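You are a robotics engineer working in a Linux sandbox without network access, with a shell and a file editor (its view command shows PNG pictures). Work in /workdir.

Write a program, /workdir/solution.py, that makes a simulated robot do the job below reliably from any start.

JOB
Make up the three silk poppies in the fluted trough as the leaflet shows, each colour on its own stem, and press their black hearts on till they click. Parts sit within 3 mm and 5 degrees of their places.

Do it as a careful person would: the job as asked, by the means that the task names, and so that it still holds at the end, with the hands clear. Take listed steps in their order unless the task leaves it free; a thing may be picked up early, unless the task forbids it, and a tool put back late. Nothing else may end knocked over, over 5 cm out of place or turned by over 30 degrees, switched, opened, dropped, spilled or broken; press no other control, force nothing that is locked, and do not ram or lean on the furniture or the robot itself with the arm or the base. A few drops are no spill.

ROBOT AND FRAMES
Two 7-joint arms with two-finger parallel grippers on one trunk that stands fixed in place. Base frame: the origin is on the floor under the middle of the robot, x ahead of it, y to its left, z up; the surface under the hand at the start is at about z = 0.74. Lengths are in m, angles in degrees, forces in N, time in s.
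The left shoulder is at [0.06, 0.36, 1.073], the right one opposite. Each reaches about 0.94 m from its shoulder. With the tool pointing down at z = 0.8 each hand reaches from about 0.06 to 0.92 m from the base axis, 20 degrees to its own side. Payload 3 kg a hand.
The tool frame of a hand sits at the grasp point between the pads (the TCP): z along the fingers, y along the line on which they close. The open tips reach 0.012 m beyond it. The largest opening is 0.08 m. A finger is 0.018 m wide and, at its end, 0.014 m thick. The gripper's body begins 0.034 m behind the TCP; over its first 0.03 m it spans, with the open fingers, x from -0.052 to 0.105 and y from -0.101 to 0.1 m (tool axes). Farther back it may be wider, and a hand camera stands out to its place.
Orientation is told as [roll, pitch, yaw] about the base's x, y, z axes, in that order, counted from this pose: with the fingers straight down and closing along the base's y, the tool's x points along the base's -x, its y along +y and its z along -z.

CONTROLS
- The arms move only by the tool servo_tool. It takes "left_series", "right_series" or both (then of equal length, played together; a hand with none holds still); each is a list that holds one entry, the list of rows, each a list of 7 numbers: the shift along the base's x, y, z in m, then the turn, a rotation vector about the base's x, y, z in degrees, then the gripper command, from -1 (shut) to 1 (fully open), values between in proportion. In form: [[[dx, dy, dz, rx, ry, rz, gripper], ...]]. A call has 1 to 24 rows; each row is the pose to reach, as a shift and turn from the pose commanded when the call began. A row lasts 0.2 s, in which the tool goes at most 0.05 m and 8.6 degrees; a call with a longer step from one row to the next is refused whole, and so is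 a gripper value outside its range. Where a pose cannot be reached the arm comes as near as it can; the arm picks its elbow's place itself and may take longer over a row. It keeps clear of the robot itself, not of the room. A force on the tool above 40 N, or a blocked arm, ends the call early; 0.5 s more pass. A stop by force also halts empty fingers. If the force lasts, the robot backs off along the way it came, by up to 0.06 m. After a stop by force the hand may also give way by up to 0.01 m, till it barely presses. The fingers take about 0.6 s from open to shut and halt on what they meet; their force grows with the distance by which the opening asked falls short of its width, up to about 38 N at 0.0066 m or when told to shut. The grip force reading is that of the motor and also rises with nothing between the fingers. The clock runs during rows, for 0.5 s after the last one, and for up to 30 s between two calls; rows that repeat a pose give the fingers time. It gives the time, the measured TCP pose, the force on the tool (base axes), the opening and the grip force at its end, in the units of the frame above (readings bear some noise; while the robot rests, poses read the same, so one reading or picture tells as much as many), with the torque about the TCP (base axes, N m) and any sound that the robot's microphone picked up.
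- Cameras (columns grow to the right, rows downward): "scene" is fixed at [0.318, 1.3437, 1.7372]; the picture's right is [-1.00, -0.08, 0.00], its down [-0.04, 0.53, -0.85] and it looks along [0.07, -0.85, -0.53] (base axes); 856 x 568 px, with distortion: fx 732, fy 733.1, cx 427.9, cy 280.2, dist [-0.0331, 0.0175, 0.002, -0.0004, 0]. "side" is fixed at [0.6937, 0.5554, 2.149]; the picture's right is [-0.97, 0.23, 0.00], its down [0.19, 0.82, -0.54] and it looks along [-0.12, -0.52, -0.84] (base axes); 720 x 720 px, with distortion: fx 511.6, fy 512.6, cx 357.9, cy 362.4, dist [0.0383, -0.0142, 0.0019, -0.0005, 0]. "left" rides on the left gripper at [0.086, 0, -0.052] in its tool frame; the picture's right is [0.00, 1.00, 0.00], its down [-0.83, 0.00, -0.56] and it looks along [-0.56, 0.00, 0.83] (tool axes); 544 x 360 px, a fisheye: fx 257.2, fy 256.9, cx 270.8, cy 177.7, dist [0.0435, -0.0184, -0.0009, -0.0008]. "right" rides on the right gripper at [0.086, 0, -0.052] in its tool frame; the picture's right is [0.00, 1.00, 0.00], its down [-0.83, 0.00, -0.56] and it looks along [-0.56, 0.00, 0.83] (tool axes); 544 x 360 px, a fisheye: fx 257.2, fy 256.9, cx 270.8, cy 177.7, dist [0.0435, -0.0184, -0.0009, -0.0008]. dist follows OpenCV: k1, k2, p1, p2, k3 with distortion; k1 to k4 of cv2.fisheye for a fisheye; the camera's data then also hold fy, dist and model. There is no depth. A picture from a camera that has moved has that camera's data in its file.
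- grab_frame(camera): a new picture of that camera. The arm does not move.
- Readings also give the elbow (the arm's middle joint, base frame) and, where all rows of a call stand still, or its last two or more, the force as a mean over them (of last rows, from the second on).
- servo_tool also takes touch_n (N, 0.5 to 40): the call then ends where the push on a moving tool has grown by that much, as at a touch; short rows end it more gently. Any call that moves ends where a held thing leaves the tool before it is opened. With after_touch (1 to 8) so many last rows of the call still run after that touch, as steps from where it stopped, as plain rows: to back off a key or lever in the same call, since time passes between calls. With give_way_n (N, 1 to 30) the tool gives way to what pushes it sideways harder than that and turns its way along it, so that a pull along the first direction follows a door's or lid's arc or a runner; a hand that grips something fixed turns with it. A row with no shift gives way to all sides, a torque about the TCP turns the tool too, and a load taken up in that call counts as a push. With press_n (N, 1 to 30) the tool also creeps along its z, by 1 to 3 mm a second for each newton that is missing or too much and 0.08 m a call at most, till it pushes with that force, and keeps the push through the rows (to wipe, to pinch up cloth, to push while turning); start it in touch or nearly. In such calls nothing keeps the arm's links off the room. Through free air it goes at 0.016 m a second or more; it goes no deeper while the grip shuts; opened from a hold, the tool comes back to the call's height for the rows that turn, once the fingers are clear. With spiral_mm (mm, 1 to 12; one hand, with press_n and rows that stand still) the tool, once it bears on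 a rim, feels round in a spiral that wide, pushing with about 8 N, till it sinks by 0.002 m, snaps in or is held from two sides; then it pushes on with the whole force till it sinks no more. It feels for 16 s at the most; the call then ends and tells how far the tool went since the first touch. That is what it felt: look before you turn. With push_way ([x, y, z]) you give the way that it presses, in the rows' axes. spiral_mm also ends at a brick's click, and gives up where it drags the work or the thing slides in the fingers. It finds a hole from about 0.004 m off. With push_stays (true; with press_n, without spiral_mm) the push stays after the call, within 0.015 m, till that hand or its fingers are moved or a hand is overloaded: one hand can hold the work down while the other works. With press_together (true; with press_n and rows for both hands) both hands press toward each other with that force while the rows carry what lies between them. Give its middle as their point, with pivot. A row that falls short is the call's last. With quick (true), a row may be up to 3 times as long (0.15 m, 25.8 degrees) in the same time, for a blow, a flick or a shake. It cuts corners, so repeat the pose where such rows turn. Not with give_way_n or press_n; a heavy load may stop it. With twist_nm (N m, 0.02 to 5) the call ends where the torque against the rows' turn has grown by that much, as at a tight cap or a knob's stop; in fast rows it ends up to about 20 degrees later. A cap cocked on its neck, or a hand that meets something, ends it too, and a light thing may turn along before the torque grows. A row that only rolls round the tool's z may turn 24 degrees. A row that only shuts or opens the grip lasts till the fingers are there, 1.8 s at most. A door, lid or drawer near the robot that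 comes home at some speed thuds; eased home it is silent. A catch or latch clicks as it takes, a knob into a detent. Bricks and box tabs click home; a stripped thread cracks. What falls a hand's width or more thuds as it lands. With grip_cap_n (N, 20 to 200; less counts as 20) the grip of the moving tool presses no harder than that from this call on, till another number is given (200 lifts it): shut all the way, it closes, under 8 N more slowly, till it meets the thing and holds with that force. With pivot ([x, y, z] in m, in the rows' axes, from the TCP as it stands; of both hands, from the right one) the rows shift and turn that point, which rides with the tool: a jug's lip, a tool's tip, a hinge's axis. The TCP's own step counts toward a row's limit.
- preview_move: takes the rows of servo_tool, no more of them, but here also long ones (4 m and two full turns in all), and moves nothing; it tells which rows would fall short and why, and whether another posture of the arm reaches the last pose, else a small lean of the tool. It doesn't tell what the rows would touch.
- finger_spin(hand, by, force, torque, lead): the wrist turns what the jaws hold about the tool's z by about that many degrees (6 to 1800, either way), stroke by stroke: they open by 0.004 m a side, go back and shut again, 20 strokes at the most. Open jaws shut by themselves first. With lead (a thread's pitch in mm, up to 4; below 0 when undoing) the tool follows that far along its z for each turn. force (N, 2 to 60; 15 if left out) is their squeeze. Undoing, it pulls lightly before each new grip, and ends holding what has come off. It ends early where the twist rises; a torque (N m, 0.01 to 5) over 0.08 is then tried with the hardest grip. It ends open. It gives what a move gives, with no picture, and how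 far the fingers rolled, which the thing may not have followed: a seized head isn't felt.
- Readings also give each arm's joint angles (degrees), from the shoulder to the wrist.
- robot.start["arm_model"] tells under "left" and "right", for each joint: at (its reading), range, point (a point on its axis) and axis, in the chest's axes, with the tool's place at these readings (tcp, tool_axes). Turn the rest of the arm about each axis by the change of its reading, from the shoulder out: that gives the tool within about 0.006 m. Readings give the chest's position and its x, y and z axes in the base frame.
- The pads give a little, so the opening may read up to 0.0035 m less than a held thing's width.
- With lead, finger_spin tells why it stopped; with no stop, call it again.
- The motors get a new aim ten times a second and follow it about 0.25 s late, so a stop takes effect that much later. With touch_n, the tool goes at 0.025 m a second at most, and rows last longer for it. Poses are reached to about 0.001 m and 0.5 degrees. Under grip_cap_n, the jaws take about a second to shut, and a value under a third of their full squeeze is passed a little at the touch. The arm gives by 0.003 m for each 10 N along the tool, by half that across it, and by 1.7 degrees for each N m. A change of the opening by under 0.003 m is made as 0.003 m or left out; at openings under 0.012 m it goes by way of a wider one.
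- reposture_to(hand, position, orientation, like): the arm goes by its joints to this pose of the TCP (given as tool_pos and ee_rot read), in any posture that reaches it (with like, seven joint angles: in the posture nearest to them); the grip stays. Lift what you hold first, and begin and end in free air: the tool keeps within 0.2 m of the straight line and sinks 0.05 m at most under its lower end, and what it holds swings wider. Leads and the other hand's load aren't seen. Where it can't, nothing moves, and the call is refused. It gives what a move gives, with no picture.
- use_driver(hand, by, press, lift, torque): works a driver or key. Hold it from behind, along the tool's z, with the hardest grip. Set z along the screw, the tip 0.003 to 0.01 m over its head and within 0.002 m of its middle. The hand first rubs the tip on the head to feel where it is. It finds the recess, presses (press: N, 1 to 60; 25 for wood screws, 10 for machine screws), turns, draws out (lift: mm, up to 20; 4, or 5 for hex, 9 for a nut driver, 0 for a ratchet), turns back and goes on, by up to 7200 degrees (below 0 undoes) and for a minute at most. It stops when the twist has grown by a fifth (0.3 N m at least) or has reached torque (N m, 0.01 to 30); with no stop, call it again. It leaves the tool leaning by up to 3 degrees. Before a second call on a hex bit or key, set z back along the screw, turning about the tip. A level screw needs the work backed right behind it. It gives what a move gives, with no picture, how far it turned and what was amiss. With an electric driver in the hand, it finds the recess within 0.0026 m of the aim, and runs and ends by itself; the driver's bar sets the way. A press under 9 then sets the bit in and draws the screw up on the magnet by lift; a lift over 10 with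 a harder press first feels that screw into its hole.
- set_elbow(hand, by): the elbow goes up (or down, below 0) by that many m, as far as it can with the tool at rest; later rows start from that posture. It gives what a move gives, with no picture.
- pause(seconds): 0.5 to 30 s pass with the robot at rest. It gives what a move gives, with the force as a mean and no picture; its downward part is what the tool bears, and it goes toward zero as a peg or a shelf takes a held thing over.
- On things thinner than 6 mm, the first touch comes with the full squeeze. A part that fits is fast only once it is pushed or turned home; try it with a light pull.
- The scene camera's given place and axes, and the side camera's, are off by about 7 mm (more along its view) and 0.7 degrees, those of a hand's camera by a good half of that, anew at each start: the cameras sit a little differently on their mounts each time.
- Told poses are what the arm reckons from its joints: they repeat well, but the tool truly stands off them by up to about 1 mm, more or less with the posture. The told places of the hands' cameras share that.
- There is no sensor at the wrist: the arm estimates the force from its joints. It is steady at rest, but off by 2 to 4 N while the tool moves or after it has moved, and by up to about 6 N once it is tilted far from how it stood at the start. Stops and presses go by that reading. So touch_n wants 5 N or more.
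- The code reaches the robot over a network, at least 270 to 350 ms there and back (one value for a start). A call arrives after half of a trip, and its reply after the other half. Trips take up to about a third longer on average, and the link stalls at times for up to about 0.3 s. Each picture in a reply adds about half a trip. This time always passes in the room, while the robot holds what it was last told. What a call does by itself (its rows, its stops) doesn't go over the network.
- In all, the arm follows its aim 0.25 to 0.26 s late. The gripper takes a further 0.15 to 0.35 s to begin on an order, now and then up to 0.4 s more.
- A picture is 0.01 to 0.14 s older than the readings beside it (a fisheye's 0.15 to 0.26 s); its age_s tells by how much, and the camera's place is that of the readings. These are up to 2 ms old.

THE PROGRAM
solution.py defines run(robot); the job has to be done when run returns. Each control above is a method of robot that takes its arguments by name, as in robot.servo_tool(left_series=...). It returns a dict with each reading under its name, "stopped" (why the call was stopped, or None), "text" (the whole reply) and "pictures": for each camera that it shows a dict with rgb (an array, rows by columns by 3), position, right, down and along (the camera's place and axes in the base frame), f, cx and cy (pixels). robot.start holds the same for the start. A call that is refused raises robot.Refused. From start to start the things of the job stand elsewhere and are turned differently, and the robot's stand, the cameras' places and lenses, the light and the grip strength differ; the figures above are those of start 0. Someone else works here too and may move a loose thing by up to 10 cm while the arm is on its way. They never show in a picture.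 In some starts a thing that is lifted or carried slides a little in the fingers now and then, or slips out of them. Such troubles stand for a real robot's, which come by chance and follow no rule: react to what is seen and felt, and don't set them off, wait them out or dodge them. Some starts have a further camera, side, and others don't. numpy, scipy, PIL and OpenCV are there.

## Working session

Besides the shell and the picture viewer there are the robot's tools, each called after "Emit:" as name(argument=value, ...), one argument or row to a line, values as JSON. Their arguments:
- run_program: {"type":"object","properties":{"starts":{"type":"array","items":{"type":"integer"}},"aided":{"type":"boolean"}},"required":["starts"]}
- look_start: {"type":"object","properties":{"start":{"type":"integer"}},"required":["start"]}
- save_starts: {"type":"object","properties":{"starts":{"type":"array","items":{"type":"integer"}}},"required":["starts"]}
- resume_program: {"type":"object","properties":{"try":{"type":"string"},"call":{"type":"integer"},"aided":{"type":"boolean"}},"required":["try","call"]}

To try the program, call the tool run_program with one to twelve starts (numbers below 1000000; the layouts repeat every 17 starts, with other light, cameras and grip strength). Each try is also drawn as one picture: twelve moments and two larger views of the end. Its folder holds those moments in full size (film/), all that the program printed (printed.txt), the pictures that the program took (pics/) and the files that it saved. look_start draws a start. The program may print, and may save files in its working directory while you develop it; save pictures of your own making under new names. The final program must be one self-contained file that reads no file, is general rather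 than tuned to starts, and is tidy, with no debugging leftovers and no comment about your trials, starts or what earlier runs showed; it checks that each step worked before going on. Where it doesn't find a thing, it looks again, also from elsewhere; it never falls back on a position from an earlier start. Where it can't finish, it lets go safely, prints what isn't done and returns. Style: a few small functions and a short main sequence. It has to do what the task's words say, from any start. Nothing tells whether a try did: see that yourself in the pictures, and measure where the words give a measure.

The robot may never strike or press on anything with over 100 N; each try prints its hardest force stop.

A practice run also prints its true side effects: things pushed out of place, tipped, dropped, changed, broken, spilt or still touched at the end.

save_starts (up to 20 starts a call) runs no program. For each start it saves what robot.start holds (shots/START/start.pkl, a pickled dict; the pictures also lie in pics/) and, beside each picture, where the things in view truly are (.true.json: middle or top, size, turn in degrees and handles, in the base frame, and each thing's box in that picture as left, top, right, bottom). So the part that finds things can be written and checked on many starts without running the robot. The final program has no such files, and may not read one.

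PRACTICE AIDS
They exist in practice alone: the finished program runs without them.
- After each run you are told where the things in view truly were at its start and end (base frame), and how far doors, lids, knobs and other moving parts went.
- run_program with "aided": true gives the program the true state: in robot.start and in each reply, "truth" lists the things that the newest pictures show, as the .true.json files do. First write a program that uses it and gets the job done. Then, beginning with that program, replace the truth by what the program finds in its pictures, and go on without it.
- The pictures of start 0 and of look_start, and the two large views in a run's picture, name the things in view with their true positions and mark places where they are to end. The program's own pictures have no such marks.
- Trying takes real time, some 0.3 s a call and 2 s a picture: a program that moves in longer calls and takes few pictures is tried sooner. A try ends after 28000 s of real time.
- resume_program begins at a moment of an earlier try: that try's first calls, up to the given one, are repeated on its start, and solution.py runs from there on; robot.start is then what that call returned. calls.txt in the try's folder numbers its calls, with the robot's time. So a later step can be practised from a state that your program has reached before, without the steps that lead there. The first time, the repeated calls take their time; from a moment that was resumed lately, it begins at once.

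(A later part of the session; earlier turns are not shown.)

```bash
cd /workdir && sed -n 1,420p clean.py
```

```text
"""Makes up three silk poppies in the trough, as the leaflet shows.

Everything is found with the hand cameras, by laying models of the parts over their outlines in the pictures.
A part and the pin that it goes on are each measured from the same two places relative to the hand, so that
the errors of the camera cancel. Poses are 4 x 4 matrices; a thing's z runs up its axis from its foot.
"""
import contextlib
import copy
import itertools

import cv2
import numpy as np
from scipy import ndimage
from scipy.spatial import cKDTree
from scipy.spatial.distance import cdist
from scipy.spatial.transform import Rotation

TABLE = 0.74
UP = np.array([0.0, 0.0, 1.0])


class Trouble(Exception):
    """A step did not work out."""


# ---------------------------------------------------------------- geometry

def unit(vectors):
    return vectors / np.maximum(np.linalg.norm(vectors, axis=-1, keepdims=True), 1e-12)


def wrap(angle, period=360):
    return (angle + period / 2) % period - period / 2


def best_of(choices):
    """Of these tuples, the one with the highest first entry."""
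    return max(choices, key=lambda choice: choice[0])


def frame(position=(0, 0, 0), yaw=0, pitch=0):
    pose = np.eye(4)
    pose[:3, :3] = Rotation.from_euler("yz", [pitch, yaw], degrees=True).as_matrix()
    pose[:3, 3] = position
    return pose


def tool_frame(position, heading, tilt):
    """The hand faces `heading` and leans back by `tilt`, which lowers its camera."""
    return frame(position, heading, 180 - tilt)


def heading_of(tool):
    return np.degrees(np.arctan2(-tool[0, 1], tool[1, 1]))


def tilt_of(tool):
    return np.degrees(np.arctan2(-tool[2, 0], -tool[2, 2]))


def yaw_of(pose):
    return np.degrees(np.arctan2(pose[1, 0] - pose[0, 1], pose[0, 0] + pose[1, 1]))


def place(pose, points):
    return np.asarray(points) @ pose[:3, :3].T + pose[:3, 3]


def shifted(pose, shift):
    moved = pose.copy()
    moved[:3, 3] += shift
    return moved


def turned(pose, rotation, about):
    """The pose turned by a rotation vector (degrees) about a point."""
    turn = np.eye(4)
    turn[:3, :3] = Rotation.from_rotvec(rotation, degrees=True).as_matrix()
    return shifted(turn @ shifted(pose, -about), about)


def turn_between(start, end):
    return Rotation.from_matrix(end[:3, :3] @ start[:3, :3].T).as_rotvec(degrees=True)


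# ---------------------------------------------------------------- the parts (sizes in mm)

RIM = np.array([102, 107, 105, 99, 92, 89, 81, 86, 91, 93, 99, 105, 106, 102, 99, 99, 100, 95, 78, 78,
                89, 100, 105, 104, 100, 100, 105, 105, 98, 86, 76, 83, 97, 100, 99, 99, 104, 107, 106, 101,
                92, 85, 77, 85, 91, 96, 99, 105, 106, 103, 99, 99, 99, 94, 79, 84, 95, 100, 98, 98, 102]) / 100


def sweep(radii, heights):
    angles = np.linspace(0, 2 * np.pi, radii.shape[1])
    return np.stack([radii * np.cos(angles), radii * np.sin(angles), heights], -1)


def lathe(*profile, sides=24):
    return sweep(*np.array(profile, float).T[..., None].repeat(sides + 1, -1))


def petals(radii, heights):
    """Five petals: a bowl through four points of its profile, cut off along the wavy rim."""
    out = np.linspace(0, 1, 7)[:, None] * RIM
    return sweep(*(np.polyval(np.polyfit(np.linspace(0, 1, 4), values, 3), out) for values in (radii, heights)))


def blade(side):
    out, across = np.meshgrid((1 - np.cos(np.linspace(0, np.pi, 15))) / 2, [-1, 0, 1])
    return np.stack([side * (6 + 29.7 * out), 15.6 * across * np.sqrt(out - out ** 2), 5.1 + 10.6 * out + 1 - 2 * across ** 2], -1)


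def rod(length, collar):
    steps = [(3.36, 0, collar - 8), (6.15, collar, collar), (3.36, collar + 2, length - 27), (1.9, length - 27, length - 3)]
    profile = [(radius, z) for radius, low, high in steps for z in np.linspace(low, high, 1 + int(high - low) // 6)]
    return lathe((0, 0), *profile, (1.45, length), (0, length), sides=12)


def tip(length):
    """The last of a stem, counted from its top."""
    return lathe((0, -length), *((1.9, z) for z in np.linspace(-length, -3, 5)), (1.45, 0), (0, 0), sides=12)


def slab(low, high, step=6):
    """A box, as a stack of rings round its z."""
    xs, ys, zs = (np.linspace(a, b, 2 + int(b - a) // step) for a, b in zip(low, high))
    ring = [(x, ys[0]) for x in xs] + [(xs[-1], y) for y in ys] + [(x, ys[-1]) for x in xs[::-1]] + [(xs[0], y) for y in ys[::-1]]
    lid = np.array([(x, ys.mean()) for x, _ in ring])
    return np.array([np.insert(np.array(rim), 2, z, 1) for rim, z in [(lid, zs[0]), *((ring, z) for z in zs), (lid, zs[-1])]])


class Shape:
    """A mesh. `hold` is the height at which it is gripped, `width` its width there, and `spin` the turn that
    makes it look the same again (0 if it is round). One that has tipped about its y by `fall` degrees is `righted`,
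    wholly or in part, by a `turn` back."""

    def __init__(self, *grids, hold=0, width=0, spin=0, fall=0):
        self.grids, self.hold, self.width, self.spin, self.fall = grids, hold / 1000, width / 1000, spin, fall
        self.turn, self.righted = 0, None
        self.points = np.concatenate([grid.reshape(-1, 3) for grid in grids]) / 1000
        self.height, self.middle = self.points[:, 2].max(), (self.points.min(0) + self.points.max(0)) / 2
        self.sparse = self.points[np.unique(np.rint(self.points / 0.005), axis=0, return_index=True)[1]]
        quads, first = [], 0
        for grid in grids:
            index = first + np.arange(grid.size // 3).reshape(grid.shape[:2])
            quads.append(np.stack([index[:-1, :-1], index[:-1, 1:], index[1:, 1:], index[1:, :-1]], -1).reshape(-1, 4))
            first += index.size
        self.quads = np.concatenate(quads)


SHAPES = {
    "short stem": Shape(rod(136, 63.5), hold=98, width=6),
    "medium stem": Shape(rod(166, 74.5), hold=128, width=6),
    "long stem": Shape(rod(196, 86), hold=158, width=6),
    "leaves": Shape(lathe((0, 0), (7.3, 0), (7.3, 14), (0, 14)), blade(1), blade(-1), hold=13, width=14, spin=180),
    "calyx": Shape(lathe((0, 0), (7.2, 0), (9.25, 3), (9.5, 9), (0, 9)), hold=6, width=17),
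    "ring": Shape(lathe((0, 0), (7.8, 0), (7.8, 5), (0, 5)), petals((7.07, 17.59, 24.26, 28.78), (1.38, 7.52, 10.55, 14.72)),
                  hold=10, width=55.5, spin=72),
    "cup": Shape(lathe((0, 0), (7.8, 0), (7.8, 4), (0, 4)), petals((6.11, 15.44, 18.55, 19.86), (2.2, 10.2, 16.1, 22.1)),
                 hold=16.5, width=36, spin=72),
    "heart": Shape(lathe((0, 0), (7.1, 0), (7.1, 17.5), (7.8, 19), (7.3, 20.5), (4, 22.3), (0, 23)), hold=20, width=14),
    "tip for leaves": Shape(tip(27), lathe((0, -55), *((3.36, z) for z in np.linspace(-55, -27, 6)), (0, -27))),
    "tip for ring": Shape(tip(18), lathe((0, -27), (7.2, -27), (9.25, -24), (9.5, -18), (0, -18))),
    "tip for cup": Shape(tip(13)),
    "tip for heart": Shape(tip(9)),
    "foot": Shape(lathe((0, 0), (2.4, 0), *((3.36, z) for z in np.linspace(1.2, 8, 3)), (0, 8))),
    "crown": Shape(lathe((0, 18), (7.5, 18), (7.8, 19), (7.3, 20.5), (4, 22.3), (0, 23))),
    "foam": Shape(slab((-118, -28, 53.5), (118, 28, 53.5)), hold=52, spin=180),
    "eyelet": Shape(lathe((0, 0), (7.4, 0))),
    "trough": Shape(slab((-124, -34, 0), (124, 34, 54)), hold=44, width=68),
    "rack": Shape(slab((-78, -18, 0), (78, 18, 30))),
    "leaflet": Shape(place(frame(pitch=31), slab((0, -214, 0), (1, 214, 310), step=9))),
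    "disc": Shape(place(frame((0, 0, 40), pitch=-59), lathe((0, 0), (21, 0))), hold=40, width=42),
    "pads": Shape(slab((-9, 40, -4.85), (7.8, 49.6, 10.5)), slab((-9, -49.6, -4.85), (7.8, -40, 10.5))),
}
SHAPES["tip for calyx"] = SHAPES["tip for leaves"]


def fallen(kind, fall, turn, hold, width):
    """A part as it lies on the table when it has tipped over by `fall` degrees, to be gripped `hold` mm up its axis."""
    def tipped(angle, least):
        grids = [place(frame(pitch=angle) @ frame(yaw=90 * (kind == "leaves")), grid - hold * UP) for grid in SHAPES[kind].grids]
        height = max(least, *(-grid[..., 2].min() for grid in grids))
        spin = 360 if angle % 180 else SHAPES[kind].spin
        return Shape(*(grid + height * UP for grid in grids), hold=height, width=width, spin=spin, fall=angle)
    shape = tipped(fall, 0)
    shape.turn, shape.righted = turn, tipped(fall - turn, 18)
    return shape


FALLEN = {kind: [fallen(kind, fall, turn, hold, width) for fall, turn in falls] for kind, hold, width, *falls in [
    ("short stem", 95, 6, (90, 90)), ("medium stem", 125, 6, (90, 90)), ("long stem", 155, 6, (90, 90)),
    ("leaves", 15.7, 70, (90, 80), (156, 70)), ("calyx", 6, 18, (92, 80), (180, 80)), ("ring", 14, 55.5, (180, 87)),
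    ("cup", 19, 37, (46, 46), (180, 78)), ("heart", 14, 14, (90, 82))]}


class Thing:
    """`upset` is set while it isn't sure that the thing stands upright."""

    def __init__(self, kind, colour, pose=None, shape=None):
        self.kind, self.colour, self.pose, self.shape, self.upset = kind, colour, pose, shape or SHAPES[kind], False

    def __str__(self):
        return f"{self.colour} {self.kind}"

    def points(self):
        return place(self.pose, self.shape.sparse)

    def is_stem(self, lying):
        return "stem" in self.kind and bool(self.shape.fall) == lying

    def lies_on_trough(self):
        return self.is_stem(lying=True) and self.pose is not None and self.pose[2, 3] > TABLE + 0.04

    def covers(self, points, margin):
        """Whether any of these points comes this near to the ground that the thing stands over."""
        off = np.abs(place(np.linalg.inv(self.pose), points) - self.shape.middle) - np.ptp(self.shape.sparse, axis=0) / 2
        return bool((np.linalg.norm(np.maximum(off[..., :2], 0), axis=-1) <= margin).any())


# ---------------------------------------------------------------- pictures

SWELL = 0.4
CAMERA_AT = np.array([0.0863, 0.0, -0.052])
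CAMERA_AXES = np.array([[0, 1, 0], [-0.827, 0, -0.5622], [-0.5622, 0, 0.827]])


def ramp(values, low, high):
    return np.clip((values - low) / (high - low), 0, 1)


class View:
    """A hand camera's picture. `mount` is the camera's offset from its told place, `white` the table's colour."""

    def __init__(self, picture, gap, mount, white):
        self.picture, self.gap, self.white = picture, gap, white
        self.rgb = picture["rgb"].astype(np.float32)
        told = np.array([picture["right"], picture["down"], picture["along"]], float)
        self.tool = np.eye(4)
        self.tool[:3, :3] = Rotation.from_matrix(told.T @ CAMERA_AXES).as_matrix()
        self.tool[:3, 3] = picture["position"] - self.tool[:3, :3] @ CAMERA_AT
        self.camera = np.eye(4)
        self.camera[:3, :3] = CAMERA_AXES.T
        self.camera[:3, 3] = CAMERA_AT
        self.camera = self.tool @ mount @ self.camera
        self.tints = {}
        rows, columns = np.indices(self.rgb.shape[:2])
        self.clear = (np.hypot(columns - picture["cx"], rows - picture["cy"]) < 272).astype(np.uint8)
        self.clear[:3] = self.clear[-3:] = self.clear[:, :3] = self.clear[:, -3:] = 0

    def seen_from(self, pose):
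        """The same view, with coordinates counted in the frame `pose`."""
        view = copy.copy(self)
        view.camera = np.linalg.inv(pose) @ self.camera
        return view

    def without(self, *clouds):
        """The same view, blind where the convex hulls of these points cover it."""
        view = copy.copy(self)
        view.clear = self.clear.copy()
        for points in clouds:
            cv2.fillConvexPoly(view.clear, cv2.convexHull(np.rint(self.project(points)).astype(np.int32)), 0)
        return view

    def project(self, points):
        lens, local = self.picture, (points - self.camera[:3, 3]) @ self.camera[:3, :3]
        radius = np.hypot(local[..., 0], local[..., 1]) + 1e-12
        angle = np.arctan2(radius, local[..., 2])
        bent = angle * np.polyval([*lens["dist"][::-1], 1], np.minimum(angle, 1.25) ** 2)
        return local[..., :2] * (bent / radius)[..., None] * [lens["f"], lens["fy"]] + [lens["cx"], lens["cy"]]

    def sample(self, image, pixels, method=cv2.INTER_LINEAR):
        grid = pixels.reshape(-1, pixels.shape[-2], 2).astype(np.float32)
        return cv2.remap(image, grid, None, method).reshape(pixels.shape[:-1] + image.shape[2:])

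    def sees(self, pixels):
        return self.sample(self.clear, pixels, cv2.INTER_NEAREST)

    def tint(self, colour):
        """How much each pixel looks like this colour (0 to 1), whatever the shade that it lies in."""
        if not self.tints:
            shade = np.log((cv2.GaussianBlur(self.rgb, (0, 0), 0.9) + 4) / (self.white + 4)).astype(np.float32)
            red, blue, light = shade[..., 0] - shade[..., 1], shade[..., 2] - shade[..., 1], shade.mean(-1)
            green = ramp(-red - 0.35 * blue, 0.03, 0.15) * ramp(blue, 0.15, 0.05)
            self.tints.update(
                red=ramp(red, 0.25, 0.5), blue=ramp(blue - red, 0.08, 0.3), green=green,
                cream=ramp(red - blue, 0.17, 0.33) * ramp(red + 0.55 * blue, 0.08, 0.03) * ramp(red, -0.06, 0.02),
                yellow=ramp(-blue, 0.35, 0.65), white=ramp(light, -1.15, -0.8) * (1 - green), dark=ramp(light, -0.3, -1.8),
                black=np.maximum(ramp(light, -0.8, -1.4), ramp(-blue, 0.25, 0.5)))
            self.tints["gold"] = ramp(-blue, 0.3, 0.5) * ramp(np.abs(red + 0.02), 0.22, 0.12)
            self.tints["not red"] = ramp(red + 0.5 * blue, 0.3, -0.15)
            self.tints["deep green"] = green * ramp(-red - blue, 0.55, 0.75).clip(0.4)
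        return self.tints[colour]


def outline(view, shape, pose, fine=4):
    """The model's outline in the picture: its pixels, their outward normals and the model's points there."""
    pixels = view.project(place(pose, shape.points))
    corner = np.floor(pixels.min(0)) - 2
    canvas = np.zeros(((pixels.max(0) - corner + 3) * fine).astype(int)[::-1], np.uint8)
    for quad in np.rint((pixels - corner) * fine * 16).astype(np.int32)[shape.quads]:
        cv2.fillConvexPoly(canvas, quad, 1, cv2.LINE_8, 4)
    loops = [loop[:, 0] / fine + corner for loop in cv2.findContours(canvas, cv2.RETR_EXTERNAL, cv2.CHAIN_APPROX_NONE)[0]]
    along = np.concatenate([unit(ndimage.gaussian_filter1d(loop, fine, 0, 1, mode="wrap"))[::6] for loop in loops])
    contour = np.concatenate([ndimage.gaussian_filter1d(loop, fine / 2, 0, mode="wrap")[::6] for loop in loops])
    return contour, along[:, ::-1] * [-1, 1], shape.points[cKDTree(pixels).query(contour)[1]]


def edges(view, colour, pixels, normals, reach):
    """How far along each normal the thing's colour ends in the picture, and how sure that is."""
    steps = np.arange(-reach - 2, reach + 2.1, 0.25)
    lines = np.array([pixels[:, None] + steps[:, None] * normals[:, None] + side * normals[:, None, ::-1] * [-1, 1]
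                      for side in (-1, 0, 1)])
    profile = view.sample(view.rgb, lines, cv2.INTER_CUBIC).mean(0)
    slope = 4 * np.linalg.norm(ndimage.gaussian_filter1d(profile, 2.5, 1, 1, mode="nearest"), axis=2)
    tint = view.sample(view.tint(colour), lines).mean(0)
    ends = np.maximum(tint[:, :-16] - tint[:, 16:], 0) * view.sees(lines).min(0)[:, 8:-8]
    before, here, after = slope[:, 7:-9], slope[:, 8:-8], slope[:, 9:-7]
    sure = (here >= before) * (here >= after) * ramp(here, 1, 7) * ramp(ends, 0, 0.5)
    best = np.arange(len(pixels)), np.argmax(sure * np.sqrt(here) * np.exp(-0.5 * (steps[8:-8] / reach) ** 2), 1)
    bend = np.minimum(before[best] - 2 * here[best] + after[best], -1e-6)
    return steps[8:-8][best[1]] + 0.125 * (before[best] - after[best]) / bend * (sure[best] > 0), sure[best]


def fit(views, thing, pose, spread, reaches=(6, 3, 2, 1.5)):
    """Moves the thing's model from `pose` onto its edges; returns the pose and the share of the outline that fits.

    `spread` tells how far it may be off: along x, y, z (mm) and about them (degrees). A seventh unknown takes up
    how much blur makes the thing look thicker or thinner."""
    scale = np.array(spread) * [1e-3, 1e-3, 1e-3, 1, 1, 1]
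    middle = place(pose, UP * thing.shape.hold)

    def moved(change):
        return shifted(turned(pose, (change * scale)[3:], middle), (change * scale)[:3])

    change = np.zeros(6)
    for reach in reaches:
        now, nudged, rows = moved(change), [moved(change + nudge) for nudge in 1e-3 * np.eye(6)], []
        for view in views:
            pixels, normals, points = outline(view, thing.shape, now)
            motion = np.array([view.project(place(other, points)) for other in nudged]) - view.project(place(now, points))
            rows.append(np.c_[1e3 * (motion * normals).sum(2).T, np.full(len(pixels), SWELL),
                              *edges(view, thing.colour, pixels, normals, reach), view.sees(pixels)])
        rows = np.concatenate(rows)
        slopes, offsets, sure, seen = rows[:, :7], *rows[:, 7:].T
        weights = sure
        for _ in range(8):
            step = np.linalg.solve(slopes.T @ (slopes * weights[:, None]) + np.eye(7), slopes.T @ (weights * offsets) - [*change, 0])
            misses = offsets - slopes @ step
            weights = sure / (1 + (misses / (0.3 * reach)) ** 2)
        change += step[:6]
    return moved(change), np.sum((np.abs(misses) < 0.8) & (sure > 0.2)) / max(seen.sum(), 20)


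def grid(radius, step, depth=0):
    across, down = (np.arange(-(size // step), size // step + 1) * step / 1000 for size in (radius, depth))
    return np.stack(np.meshgrid(across, across, down), -1).reshape(-1, 3)


def search(views, thing, poses, shifts):
    """Of these poses and shifts, the one at which the thing's colour best ends at its outline, and how well."""
    found = []
    for pose in poses:
        total, seen = np.zeros((2, len(shifts)))
        for view in views:
            pixels, normals, points = outline(view, thing.shape, pose, fine=2)
            points = place(pose, points)
            pixels = pixels + view.project(points + shifts[:, None]) - view.project(points)
            inner, outer, tint = pixels - 1.3 * normals, pixels + 2.5 * normals, view.tint(thing.colour)
            visible = view.sees(inner) * view.sees(outer)
            total += ((view.sample(tint, inner) - view.sample(tint, outer)) * visible).sum(1)
            seen += np.maximum(visible.sum(1), len(points) / 3)
        found.append((shifted(pose, shifts[np.argmax(total / seen)]), np.max(total / seen)))
    return max(found, key=lambda pair: pair[1])


# ---------------------------------------------------------------- finding things

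BENCH = np.stack(np.meshgrid(np.arange(0.54, 1.13, 0.002), np.arange(-0.56, 0.54, 0.002), [TABLE]), -1)[:, :, 0]
FINGER = np.array([[(-9, 0, -2), (9, 14, 12)], [(-10, 0, -12), (10, 17, 0)], [(-11, 0, -36), (11, 28, -12)]]) / 1000


def finger_boxes(gap):
    """Each finger's tip and root as (low, high) corners in the tool's frame."""
    finger = FINGER + (0, gap / 2, 0)
    return np.concatenate([finger, np.sort(finger * (1, -1, 1), 1)])


def corners(box):
    return np.array(list(itertools.product(*np.transpose(box))))


def without_hand(view):
    palm = [[[0, y, -0.05], [0.024, y + 0.02, -0.034]] for y in np.arange(-0.1, 0.09, 0.02)]
    return view.without(*(place(view.tool, corners(box)) for box in [*finger_boxes(view.gap), *palm]))


def table_colour(views):
    pixels = np.concatenate([view.sample(view.rgb, at)[view.sees(at) > 0] for view in views
                             for at in [view.project(BENCH[::4, ::4])]])
    return np.median(pixels[pixels.sum(1) > np.percentile(pixels.sum(1), 60)], 0)


def camera_mount(views):
    """How the camera sits off its told place, from where the open finger pads show."""
    views, pads = [view.seen_from(view.tool) for view in views], Thing("pads", "dark")
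    pose, _ = search(views[:1], pads, [np.eye(4)], grid(16, 2, 18))
    pose, _ = search(views, pads, [pose], grid(3, 0.75, 3))
    return np.linalg.inv(fit(views, pads, pose, (3, 3, 3, 0.3, 0.3, 0.3), (3, 2, 1.5))[0])


def spots(views, colour, heights, size, count):
    """The places on the bench over which, at these heights, the colour gathers in a patch of about this size."""
    total, seen = np.zeros((2, *BENCH.shape[:2]))
    for view, height in itertools.product(views, heights):
        pixels = view.project(BENCH + UP * height)
        total += view.sample(view.tint(colour), pixels) * view.sees(pixels)
        seen += view.sees(pixels)
    heat, blur = total / np.maximum(seen, len(heights)), size / 0.008
    heat = ndimage.gaussian_filter(heat, blur) - ndimage.gaussian_filter(heat, 3 * blur)
```

```bash
cd /workdir && sed -n 420,900p clean.py
```

```text
    heat = ndimage.gaussian_filter(heat, blur) - ndimage.gaussian_filter(heat, 3 * blur)
    peaks = (heat == ndimage.maximum_filter(heat, int(4 * blur) + 3)) & (heat > 0.06)
    return BENCH[peaks][np.argsort(-heat[peaks])[:count]]


def nearest_views(views, point, count):
    """The views that show the point best."""
    def worth(view):
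        around = view.project(point + grid(20, 10))
        return view.sees(around).mean() / np.linalg.norm(view.camera[:3, 3] - point)
    return sorted(views, key=worth, reverse=True)[:count]


def spins(pose, period, step):
    return [pose @ frame(yaw=yaw) for yaw in np.arange(0, period or 1, step)]


def ends_at_top(views, stem, pose):
    """How clearly the green ends where this stem's top would be (0 to 1)."""
    def green(low, high):
        pixels = [view.project(place(pose, np.linspace(low, high, 6)[:, None] * UP)) for view in views]
        return sum((view.sample(cv2.dilate(view.tint("green"), None), at) * view.sees(at)).sum()
                   for view, at in zip(views, pixels)) / max(sum(view.sees(at).sum() for view, at in zip(views, pixels)), 1)
    return green(stem.shape.height - 0.018, stem.shape.height - 0.006) - green(stem.shape.height + 0.008, stem.shape.height + 0.02)


def crowned(views, heart, pose):
    """How clearly the yellow top of this heart shows in the best of the views (0 to 1)."""
    crown = place(pose, heart.shape.grids[0][-3:].reshape(-1, 3) / 1000)
    return max(np.sort(view.sample(view.tint("gold"), view.project(crown)))[-25:].mean() for view in views)


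def seeds(views, thing):
    """The places at which a thing like this one may be."""
    shape = thing.shape
    if thing.kind == "foam":
        return spots(views, "green", [shape.height], 0.2, 2)
    if thing.is_stem(lying=False):
        return spots(views, "green", np.arange(0.04, 0.135, 0.01), 0.006, 6) + UP * 0.004
    colours = ("gold", "black") if thing.kind == "heart" else (thing.colour,)
    return np.concatenate([spots(views, colour, [shape.middle[2]], min(SHAPES[thing.kind].width, shape.width), 14) for colour in colours])


def likeness(views, thing, pose):
    """How well the thing shows at this pose (0 to 1): by its outline and, where that says too little, by its top."""
    score = search(views, thing, [pose], grid(0, 1))[1]
    if thing.kind == "heart":
        return 0.7 * score + 0.3 * crowned(views, thing, pose)
    return (score + ends_at_top(views, thing, pose)) / 2 if thing.is_stem(lying=False) else score


def either_way(thing, pose):
    """A thing that lies on its side looks much the same the other way round."""
    return [pose, turned(pose, 180 * pose[:3, 2], place(pose, thing.shape.middle))] if thing.shape.spin == 360 else [pose]


def lay_over(views, thing, seed):
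    """The pose in which the thing, standing or lying about the seed, best matches the views, as (likeness, share, pose).
    A stem may lie with any part of it at the seed, and with one end up on something."""
    shape, is_stem = thing.shape, "stem" in thing.kind
    step, shifts = (3, grid(39, 3)) if thing.kind == "foam" else (3, grid(6, 1.5)) if is_stem else (12, grid(10, 2))
    pose, _ = search(views, thing, [pose @ frame(-shape.middle * (1, 1, 0)) for pose in spins(frame(seed), shape.spin, step)], shifts)
    spread = (3, 3, 1, 2, 2, 0) if thing.is_stem(lying=False) else (3, 3, 5, 3, 3, 3) if is_stem else (3, 3, 1, 0, 0, 8)
    for _ in range(2 * thing.is_stem(lying=True)):
        pose, _ = fit(views, thing, pose, spread, (6, 3, 2))
        pose, _ = search(views, thing, [pose], np.outer(np.arange(-0.11, 0.11, 0.002), pose[:3, 0]))
    fits = [fit(views, thing, pose, spread, (3, 2, 1.5)) for pose in either_way(thing, pose)]
    return max(((likeness(views, thing, pose), share, pose) for pose, share in fits), key=lambda result: result[0] + result[1])


def sightings(views, thing):
    """Where things like this one are in the views, as (score, thing)."""
    for seed in seeds(views, thing):
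        score, _, pose = lay_over(nearest_views(views, seed + UP * thing.shape.hold, len(views) // 2 + 1), thing, seed)
        yield score, Thing(thing.kind, thing.colour, pose, thing.shape)


def attitudes(thing):
    """The thing in each of the ways in which it can come to rest."""
    return [Thing(thing.kind, thing.colour, thing.pose, shape) for shape in (SHAPES[thing.kind], *FALLEN[thing.kind])]


# ---------------------------------------------------------------- the arms

HAND = np.array([[(-0.024, -0.104, -0.05), (0.024, 0.104, -0.034)], [(-0.033, -0.104, -0.115), (0.033, 0.104, -0.05)],
                 [(-0.053, -0.017, -0.082), (-0.03, 0.017, -0.043)], [(0.03, -0.016, -0.096), (0.08, 0.016, -0.063)],
                 [(0.074, -0.016, -0.082), (0.096, 0.016, -0.047)], [(0.09, -0.016, -0.082), (0.112, 0.016, -0.058)],
                 [(-0.05, -0.05, -0.29), (0.05, 0.05, -0.105)]])
HAND_CORNERS = np.concatenate([corners(box) for box in HAND])
FOREARM = np.array([(back, side * out, radius) for side in (1, -1) for back, out, radius in
                    ((0, 0, 0.06), (0, 0.08, 0.055), (0.08, 0.07, 0.045), (0.15, 0.04, 0.055), (0.22, 0, 0.06))])
OPEN, REACH = 0.08, 0.716


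class Arm:
    """`pose` is where the tool was last sent, `held` what it holds and `grip` that thing's pose in the tool's frame.
    `sag` is how much too high the camera sees the held thing, `doubt` is set when the grip has proved no good,
    and `snaps` counts the clicks heard."""

    def __init__(self, robot, side):
        self.robot, self.side, self.reply = robot, side, robot.start
        self.sign = 1 if side == "left" else -1
        self.shoulder = np.add(robot.start["chest position"], (0.06, 0.36 * self.sign, 0))
        self.pose, self.gap, self.held, self.grip = self.measured(), OPEN, None, None
        self.mount, self.white, self.sag, self.doubt, self.snaps = np.eye(4), None, 0, False, 0

    def read(self, name):
        return np.array(self.reply[f"{self.side}_{name}"])

    def measured(self):
        pose = frame(self.read("tool_pos"), pitch=180)
        return turned(pose, Rotation.from_euler("xyz", self.read("ee_rot"), degrees=True).as_rotvec(degrees=True), pose[:3, 3])

    def heading(self, tool):
        """The hand's heading, counted the way round that this arm's last joint can turn."""
        return wrap(heading_of(tool) + 55 * self.sign) - 55 * self.sign

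    def path(self, stops, step):
        """The poses on straight lines from here through these stops."""
        poses = []
        for start, end in zip((self.pose, *stops), stops):
            headings, shift = (self.heading(start), self.heading(end)), (end - start)[:3, 3]
            first, last = (frame(yaw=-heading) @ shifted(pose, -pose[:3, 3]) for heading, pose in zip(headings, (start, end)))
            turn = turn_between(first, last)
            count = int(max(np.linalg.norm(shift) / step, np.hypot(np.ptp(headings), np.linalg.norm(turn)) / 7)) + 1
            poses += [frame(start[:3, 3] + share * shift, np.interp(share, (0, 1), headings)) @ turned(first, turn * share, np.zeros(3))
                      for share in np.arange(1, count + 1) / count]
        return poses

    def go(self, *stops, gap=None, step=0.035, **options):
        """Goes through these poses in straight lines; with none, only works the fingers."""
        self.gap = self.gap if gap is None else min(gap, OPEN)
        poses = self.path(stops, step) or [self.pose] * 2
        for first in range(0, len(poses), 22):
            rows = [[*(pose - self.pose)[:3, 3].tolist(), *turn_between(self.pose, pose).tolist(), float(2 * self.gap / OPEN - 1)]
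                    for pose in poses[first:first + 22]]
            self.reply = self.robot.servo_tool(**{f"{self.side}_series": [rows]}, **options)
            self.pose, self.snaps = poses[first + len(rows) - 1], self.snaps + ("snap" in self.reply["text"])
            if self.reply["stopped"]:
                self.pose = self.measured()
                if "touch_n" not in options or "left the tool" in self.reply["stopped"]:
                    raise Trouble(f"the {self.side} arm stopped: {self.reply['stopped']}")
                return

    def arrive(self, *stops, **options):
        """Goes through free air, and checks that the hand got there with what it holds."""
        self.go(*stops, **options)
        if np.linalg.norm((self.measured() - self.pose)[:3, 3]) > 0.006:
            self.pose = self.measured()
            raise Trouble(f"the {self.side} arm fell short")
        if self.held and not self.grips(self.held):
            raise Trouble(f"the {self.held} has left the fingers")

    def raise_elbow(self):
        """Left to itself the elbow sinks to one side, move by move; at full stretch it may even snap through."""
        joints = self.read("joint angles").tolist()
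        if joints[3] < 20:
            self.reply = self.robot.reposture_to(hand=self.side, position=self.read("tool_pos").tolist(),
                                                 orientation=self.read("ee_rot").tolist(), like=[*joints[:3], 90, *joints[4:]])
            self.pose = self.measured()
        sideways = unit(np.cross(UP, self.wrist(self.pose) - self.shoulder))
        if abs((self.read("elbow") - self.shoulder) @ sideways) > 0.06:
            self.reply = self.robot.set_elbow(hand=self.side, by=0.3)

    def squeeze(self, thing, force):
        self.go(gap=0, grip_cap_n=force)
        if abs(self.read("finger_gap") - thing.shape.width) > 0.005:
            raise Trouble(f"the fingers did not close on the {thing}")

    def grips(self, thing):
        return self.read("finger_gap") > max(0.0025, thing.shape.width / 3)

    def lag(self):
        """How far the tool stays above where it was sent."""
        return self.read("tool_pos")[2] - self.pose[2, 3]

    def look(self):
        picture = self.robot.grab_frame(camera=self.side)["pictures"][self.side]
        view = View(picture, self.read("finger_gap"), self.mount, self.white)
        self.pose = view.tool
        return without_hand(view)

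    def calibrate(self, views):
        """Learns the camera's colours and true place from its first views, and returns them corrected."""
        self.white = table_colour(views)
        self.mount = camera_mount([View(view.picture, OPEN, self.mount, self.white) for view in views])
        return [without_hand(View(view.picture, OPEN, self.mount, self.white)) for view in views]

    def wrist(self, tool):
        """The middle of the wrist joint, which stands off the tool's axis toward the shoulder."""
        on_axis = tool[:3, 3] - 0.207 * tool[:3, 2]
        inward = self.shoulder - on_axis
        return on_axis + 0.088 * unit(inward - (inward @ tool[:3, 2]) * tool[:3, 2])

    def twist(self, tool):
        """About where the last joint stands."""
        inward = self.shoulder - tool[:3, 3]
        level = self.heading(tool) - np.degrees(np.arctan2(-inward[1], -inward[0]))
        return self.sign * (level + wrap(np.degrees(np.arctan2(inward @ tool[:3, 1], inward @ tool[:3, 0])) - level))

    def outward(self, tool):
        """The wrist lets the hand lie low only if the fingers point somewhat to the arm's own side; this is how much more they do."""
        return self.sign * unit(np.cross(UP, tool[:3, 3] - self.shoulder)) @ tool[:3, 2] - 0.16

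    def slack(self, tool):
        """How much farther the arm could stretch at this pose; negative where it doesn't get there."""
        if not -200 < self.twist(tool) < 110 or self.sign * tool[1, 3] < -0.24 or (tilt_of(tool) < -61 and self.outward(tool) < 0):
            return -1.0
        return REACH - np.linalg.norm(self.wrist(tool) - self.shoulder)

    def within(self, tool):
        """The pose, drawn in toward the shoulder as far as it takes to reach it."""
        inward = self.shoulder - self.wrist(tool)
        return shifted(tool, unit(inward * [1, 1, 0]) * np.clip(1.2 * (np.linalg.norm(inward) + 0.005 - REACH), 0, 0.15))

    def clearance(self, tool, gap, points):
        """How far hand, camera and forearm keep from the table and from these points."""
        wrist = self.wrist(tool)
        back = unit(self.shoulder + 0.1 * UP - wrist)
        balls = wrist + FOREARM[:, :2] @ np.array([back, unit(np.cross(tool[:3, 2], back))])
        low, high = np.concatenate([HAND, finger_boxes(gap)]).transpose(1, 2, 0)[..., None]
        local = tool[:3, :3].T @ points.T - (tool[:3, 3] @ tool[:3, :3])[:, None]
        local = local[:, None, (np.abs(local[0] - 0.03) < 0.115) & (np.abs(local[1]) < 0.135) & (local[2] < 0.04)]
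        from_hand = np.sqrt((np.maximum(np.maximum(low - local, local - high), 0) ** 2).sum(0).min(initial=1))
        from_forearm = (cdist(balls, points[points[:, 2] > wrist[2] - 0.1]).min(1, initial=1) - FOREARM[:, 2]).min()
        return min(from_hand, from_forearm, 2 * (place(tool, HAND_CORNERS)[:, 2].min() - TABLE))


# ---------------------------------------------------------------- what stands where

HOLE_TOP, HOLE_DEPTH = 0.0525, 0.0345
STEM_FLOORS = [TABLE + 0.004, TABLE + HOLE_TOP - HOLE_DEPTH]  # in the rack and in the trough
FLOWERS = [("medium stem", "blue", 0.085), ("long stem", "cream", 0.0), ("short stem", "red", -0.085)]
STEPS = ["stem", "leaves", "calyx", "ring", "cup", "heart"]
TURN = {"leaves": 25, "ring": 0, "cup": 36}                                           # against the trough
CARRY = {"leaves": 0.0315, "calyx": 0.024, "ring": 0.016, "cup": 0.011, "heart": 0.0045}  # down the stem, before letting go
SEAT = {"calyx": 0.027, "ring": 0.018, "cup": 0.013, "heart": 0.009}                    # under the stem's top
COLLAR = {"short stem": 0.0655, "medium stem": 0.0765, "long stem": 0.088}


class Flower:
    """`parts` are the things that are in place, the stem first; `along` is its hole's place in the trough."""

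    def __init__(self, stem, colour, along):
        self.stem, self.colour, self.along, self.parts = stem, colour, along, []
        self.arm, self.clicked = None, False

    def __str__(self):
        return f"{self.colour} poppy"

    def needs(self, step):
        return self.stem if step == "stem" else step, self.colour if step in ("ring", "cup") else "black" if step == "heart" else "green"

    def has(self, step):
        return len(self.parts) > STEPS.index(step)

    def top(self):
        return np.append(self.parts[0].pose[:2, 3], self.seat("stem") + SHAPES[self.stem].height)

    def seat(self, kind):
        """The height at which a part's foot comes to rest."""
        on_stem = 0 if "stem" in kind else COLLAR[self.stem] if kind == "leaves" else SHAPES[self.stem].height - SEAT[kind]
        return TABLE + HOLE_TOP - HOLE_DEPTH + on_stem


class Bench:
    """`home` is the trough's own place while it is slid aside; `mirages` are places where a part only seemed to be."""

    def __init__(self, robot):
        self.robot, self.arms = robot, [Arm(robot, "left"), Arm(robot, "right")]
        self.flowers = [Flower(*flower) for flower in FLOWERS]
        self.trough, self.rack, self.leaflet = Thing("trough", "cream"), Thing("rack", "cream"), Thing("leaflet", "white")
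        self.parts = [Thing(*flower.needs(step)) for step in STEPS for flower in self.flowers]
        self.home, self.mirages, self.mishap = None, [], False

    @property
    def mounted(self):
        return [part for flower in self.flowers for part in flower.parts]

    @property
    def loose(self):
        return [part for part in self.parts if part not in self.mounted]

    def hole(self, along):
        return place(self.trough.pose, (along, 0, HOLE_TOP))

    def leaflet_yaw(self, part):
        return yaw_of(self.trough.pose) + TURN.get(part.kind, 0)

    def in_sight(self, kind, colour):
        things = [thing for thing in self.loose if (thing.kind, thing.colour) == (kind, colour) and thing.pose is not None]
        if not things:
            raise Trouble(f"the {colour} {kind} is not to be seen")
        return things

    def points(self, *skip):
        """Points on everything that could be in the way."""
        skip = [*skip, *(arm.held for arm in self.arms)]
        things = [self.trough, self.rack, self.leaflet, *self.parts]
        return np.concatenate([np.full((1, 3), 9.0)] + [thing.points() for thing in things if thing.pose is not None and thing not in skip])

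    def holder(self):
        return next((arm for arm in self.arms if arm.held), None)

    def find_trough(self, tours):
        score, foam = max((sighting for views in tours for sighting in sightings(views, Thing("foam", "green"))),
                          key=lambda sighting: sighting[0], default=(0, None))
        if score < 0.35:
            raise Trouble("the trough is not to be seen")
        pose = frame((*foam.pose[:2, 3], TABLE), wrap(yaw_of(foam.pose) + 90, 180) - 90)
        if self.trough.pose is None or np.abs(place(pose, self.trough.shape.sparse) - self.trough.points()).max() > 0.008:
            self.move_trough(pose)

    def move_trough(self, pose):
        for part in [*self.mounted, *filter(Thing.lies_on_trough, self.loose)]:
            part.pose = pose @ np.linalg.inv(self.trough.pose) @ part.pose
        self.trough.pose = pose

    def find_leaflet(self, views):
        """The leaflet is told by the red and the blue poppy that are printed side by side near its lower edge."""
        best = 0.8
        reds, blues = (list(sightings(views, Thing("disc", colour))) for colour in ("red", "blue"))
        for (red_score, red), (blue_score, blue) in itertools.product(reds, blues):
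            across = (red.pose - blue.pose)[:2, 3]
            score = red_score + blue_score - 50 * abs(np.linalg.norm(across) - 0.127)
            if score > best and across[1] > 0.09:
                best, yaw = score, np.degrees(np.arctan2(-across[0], across[1]))
                self.leaflet.pose = frame((*red.pose[:2, 3], TABLE), yaw) @ frame((-0.024, 0.036, 0))
        if self.leaflet.pose is None:
            raise Trouble("the leaflet is not to be seen")

    def can_be(self, thing):
        """Whether a thing can be where it seems to be: within reach, and clear of all that is known already."""
        middle, stands = place(thing.pose, thing.shape.middle), thing.is_stem(lying=False)
        large = [other for other in (self.leaflet, self.trough, self.rack) if other.pose is not None]
        under = [other for other in large if other.covers(middle, SHAPES[thing.kind].width / 3)]
        return (min(np.linalg.norm((middle - arm.shoulder)[:2]) for arm in self.arms) < 0.91
                and (thing.is_stem(lying=True) or np.linalg.norm(self.points() - middle, axis=1).min() > 0.011)
                and (self.leaflet not in under and (bool(under) or self.rack.pose is None) if stands else not under))

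    def doubts(self, thing):
        """How often a part has been looked for here in vain."""
        return sum(np.linalg.norm((place(thing.pose, thing.shape.middle) - mirage)[:2]) < 0.015 for mirage in self.mirages)

    @contextlib.contextmanager
    def seeking(self, thing):
        """Counts a doubt against the thing's place, unless what is done meanwhile works out."""
        self.mirages.append(place(thing.pose, thing.shape.middle))
        yield
        self.mirages.pop()

    def masks(self, thing):
        """The known things that this one could be mistaken for, as clouds of points."""
        alike = [other for other in (self.rack, self.trough, *self.loose) if other.colour == thing.colour and other is not thing]
        return [place(self.trough.pose, SHAPES["foam"].sparse),
                *(other.points() for other in (self.leaflet, *self.mounted, *alike) if other.pose is not None)]

    def find_loose(self, tours):
        """Gives each loose thing the best sighting of its kind that nothing else accounts for, by preference where one
        stood before. Those that may have fallen over come last, and are looked for in every attitude."""
        def rank(sighting):
            score, seen = sighting
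            stayed = any(str(old) == str(seen) and np.linalg.norm((old.pose - seen.pose)[:2, 3]) < 0.015 for old in before)
            return score + (-0.15 * self.doubts(seen) or 0.3 * stayed)

        tours = [[view.without(*(part.points() for part in self.mounted)) for view in views] for views in tours]
        things = [thing for thing in self.loose if not thing.lies_on_trough() or self.doubts(thing) > 1]
        upset = {str(thing) for thing in things if thing.upset}
        before = [copy.copy(thing) for thing in things if thing.pose is not None and not thing.upset]
        for thing in things:
            thing.pose, thing.upset = None, True
        for name, alike in itertools.groupby(sorted(things, key=lambda thing: str(thing) in upset), str):
            alike = list(alike)
            models, masks = (attitudes(alike[0]), self.masks(alike[0])) if name in upset else (attitudes(alike[0])[:1], [])
            found = [sighting for views in tours for model in models
                     for sighting in sightings([view.without(*masks) for view in views], model)]
            for score, seen in sorted(found, key=rank, reverse=True):
                if alike and score > 0.32 and self.can_be(seen):
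                    thing = alike.pop()
                    thing.pose, thing.shape, thing.upset = seen.pose, seen.shape, name in upset or score < 0.45
            self.find_rack()

    def find_rack(self):
        """The rack is what the three stems first stand in."""
        feet = [thing.pose[:3, 3] for thing in self.loose if "stem" in thing.kind and thing.pose is not None]
        if self.rack.pose is None and len(feet) == 3:
            row = max((a - b for a, b in itertools.combinations(feet, 2)), key=np.linalg.norm)
            self.rack.pose = frame((*np.mean(feet, 0)[:2], TABLE), np.degrees(np.arctan2(row[1], row[0])))

    def free_spots(self, part):
        """Bare places at which a part can be set down: two that both hands reach, and one to either side."""
        places = BENCH[::5, ::5].reshape(-1, 3)
        free = np.minimum(cKDTree(self.points(part)[:, :2]).query(places[:, :2])[0], 0.085) - (places[:, 0] < 0.595)
        found = []
        for wish in ((0.64, 0.06), (0.64, -0.06), (0.7, 0.3), (0.7, -0.3)):
            best = np.argmax(free - 0.3 * np.linalg.norm(places[:, :2] - wish, axis=1))
            found += [places[best]] if free[best] > 0.04 else []
            free -= np.linalg.norm(places - places[best], axis=1) < 0.05
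        return found


def rest_pose(arm, y=0.47):
    return tool_frame((0.62 if arm.held else 0.57, arm.sign * y, 1.02), 0, 12)


def eased(arm, pose, back, height, lowest):
    """The pose drawn back toward the robot, raised to this height and this tilt, and turned off the last joint's stops."""
    pose = pose @ frame(pitch=min(tilt_of(pose) - lowest, 0))
    pose = shifted(pose, (-back * (pose[0, 3] > 0.64), 0, max(height - pose[2, 3], 0)))
    twist = arm.twist(pose)
    return arm.within(turned(pose, UP * arm.sign * (np.clip(twist, -192, 102) - twist), pose[:3, 3]))


def steer(bench, arm, end, gap=None):
    """Takes the hand to a pose by the lowest way that keeps clear of everything."""
    start, points = arm.pose, bench.points()
    tree, opening = cKDTree(points), max(gap or 0, arm.read("finger_gap"))

    def clear(pose):
        room = arm.clearance(pose, opening, points) if arm.slack(pose) > -0.004 else -1
        return min(room, tree.query(place(pose @ arm.grip, arm.held.shape.sparse))[0].min()) if arm.held else room

    def margin(route):
        return min(clear(pose) - min(0.025, *(room + 0.2 * np.linalg.norm((pose - near)[:3, 3]) for near, room in ends))
                   for pose in arm.path(route, 0.015))

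    if clear(end) <= 0:
        raise Trouble(f"the {arm.side} hand has no room where it should go")
    ends = [(pose, clear(pose) - 0.004) for pose in (start, end)]
    routes = [[end]] if np.linalg.norm((end - start)[:3, 3]) < 0.1 or min(start[2, 3], end[2, 3]) > 0.87 else []
    for lowest, back, height in itertools.product((-60, -10), (0, 0.08, 0.16), np.arange(0.88, 1.17, 0.04)):
        routes.append([*(eased(arm, pose, back, height, lowest) for pose in (start, end)), end])
    route = next((route for route in routes if margin(route) > 0), None) or max(routes, key=margin)
    if margin(route) < -0.015:
        raise Trouble(f"the {arm.side} hand has no clear way")
    arm.raise_elbow()
    arm.arrive(*route, gap=gap)


def travel(bench, arm, end, gap=None):
    """Takes the hand to a pose, once the other hand is out of the way."""
    for other in bench.arms:
        if other is not arm and np.linalg.norm((other.pose - rest_pose(other))[:3, 3]) > 0.02:
            steer(bench, other, rest_pose(other))
    steer(bench, arm, end, gap)


def without_held(view, arm):
    return view.without(place(view.tool @ arm.grip, arm.held.shape.sparse * [1.15, 1.15, 1])) if arm.held else view


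def survey(bench, sideways=0.0):
    """Looks over the bench with the hands that are free: for the trough and, with both, for everything else.
    When a part has gone astray, they also look in from the sides, behind the trough and the rack."""
    tours, astray = [], any(thing.upset for thing in bench.loose) and not bench.holder()
    for arm in [arm for arm in bench.arms if not arm.held]:
        views = []
        sides = [tool_frame((0.82, arm.sign * y, 1.05), -70 * arm.sign, -10) for y in (0.33 + sideways, 0.17 + sideways) if astray]
        for pose in [rest_pose(arm, y + sideways) for y in (0.08, 0.24, 0.4)] + sides:
            travel(bench, arm, arm.within(pose), OPEN)
            views.append(arm.look())
        tours.append(arm.calibrate(views) if arm.white is None else views)
    bench.find_trough(tours)
    if len(tours) == 2:
        bench.find_leaflet(tours[0] + tours[1])
        bench.find_loose(tours)


# ---------------------------------------------------------------- choosing a grip and a way

HOVER, ASIDE, ABOVE = 0.035, 0.035, 0.007
TILTS, NOTCH = np.array([-45, -40, -30, -20, -10, 0, 5, 10, 15, 20, 25, 30, 35]), 4
HEADINGS = wrap(np.arange(0, 360, NOTCH))
LEANING = np.outer(TILTS == -45, HEADINGS == 0) | np.outer(TILTS == 35, HEADINGS == -180)
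LAID_LOW = -80       # the tilt at which the fingers reach in from the front
ENOUGH, TIGHT = 2, 4  # of room


class Site:
    """A place at which a thing is gripped or let go, with the height over it from which the hand looks.
    A lying stem can be gripped some way `along` from its usual place."""
```

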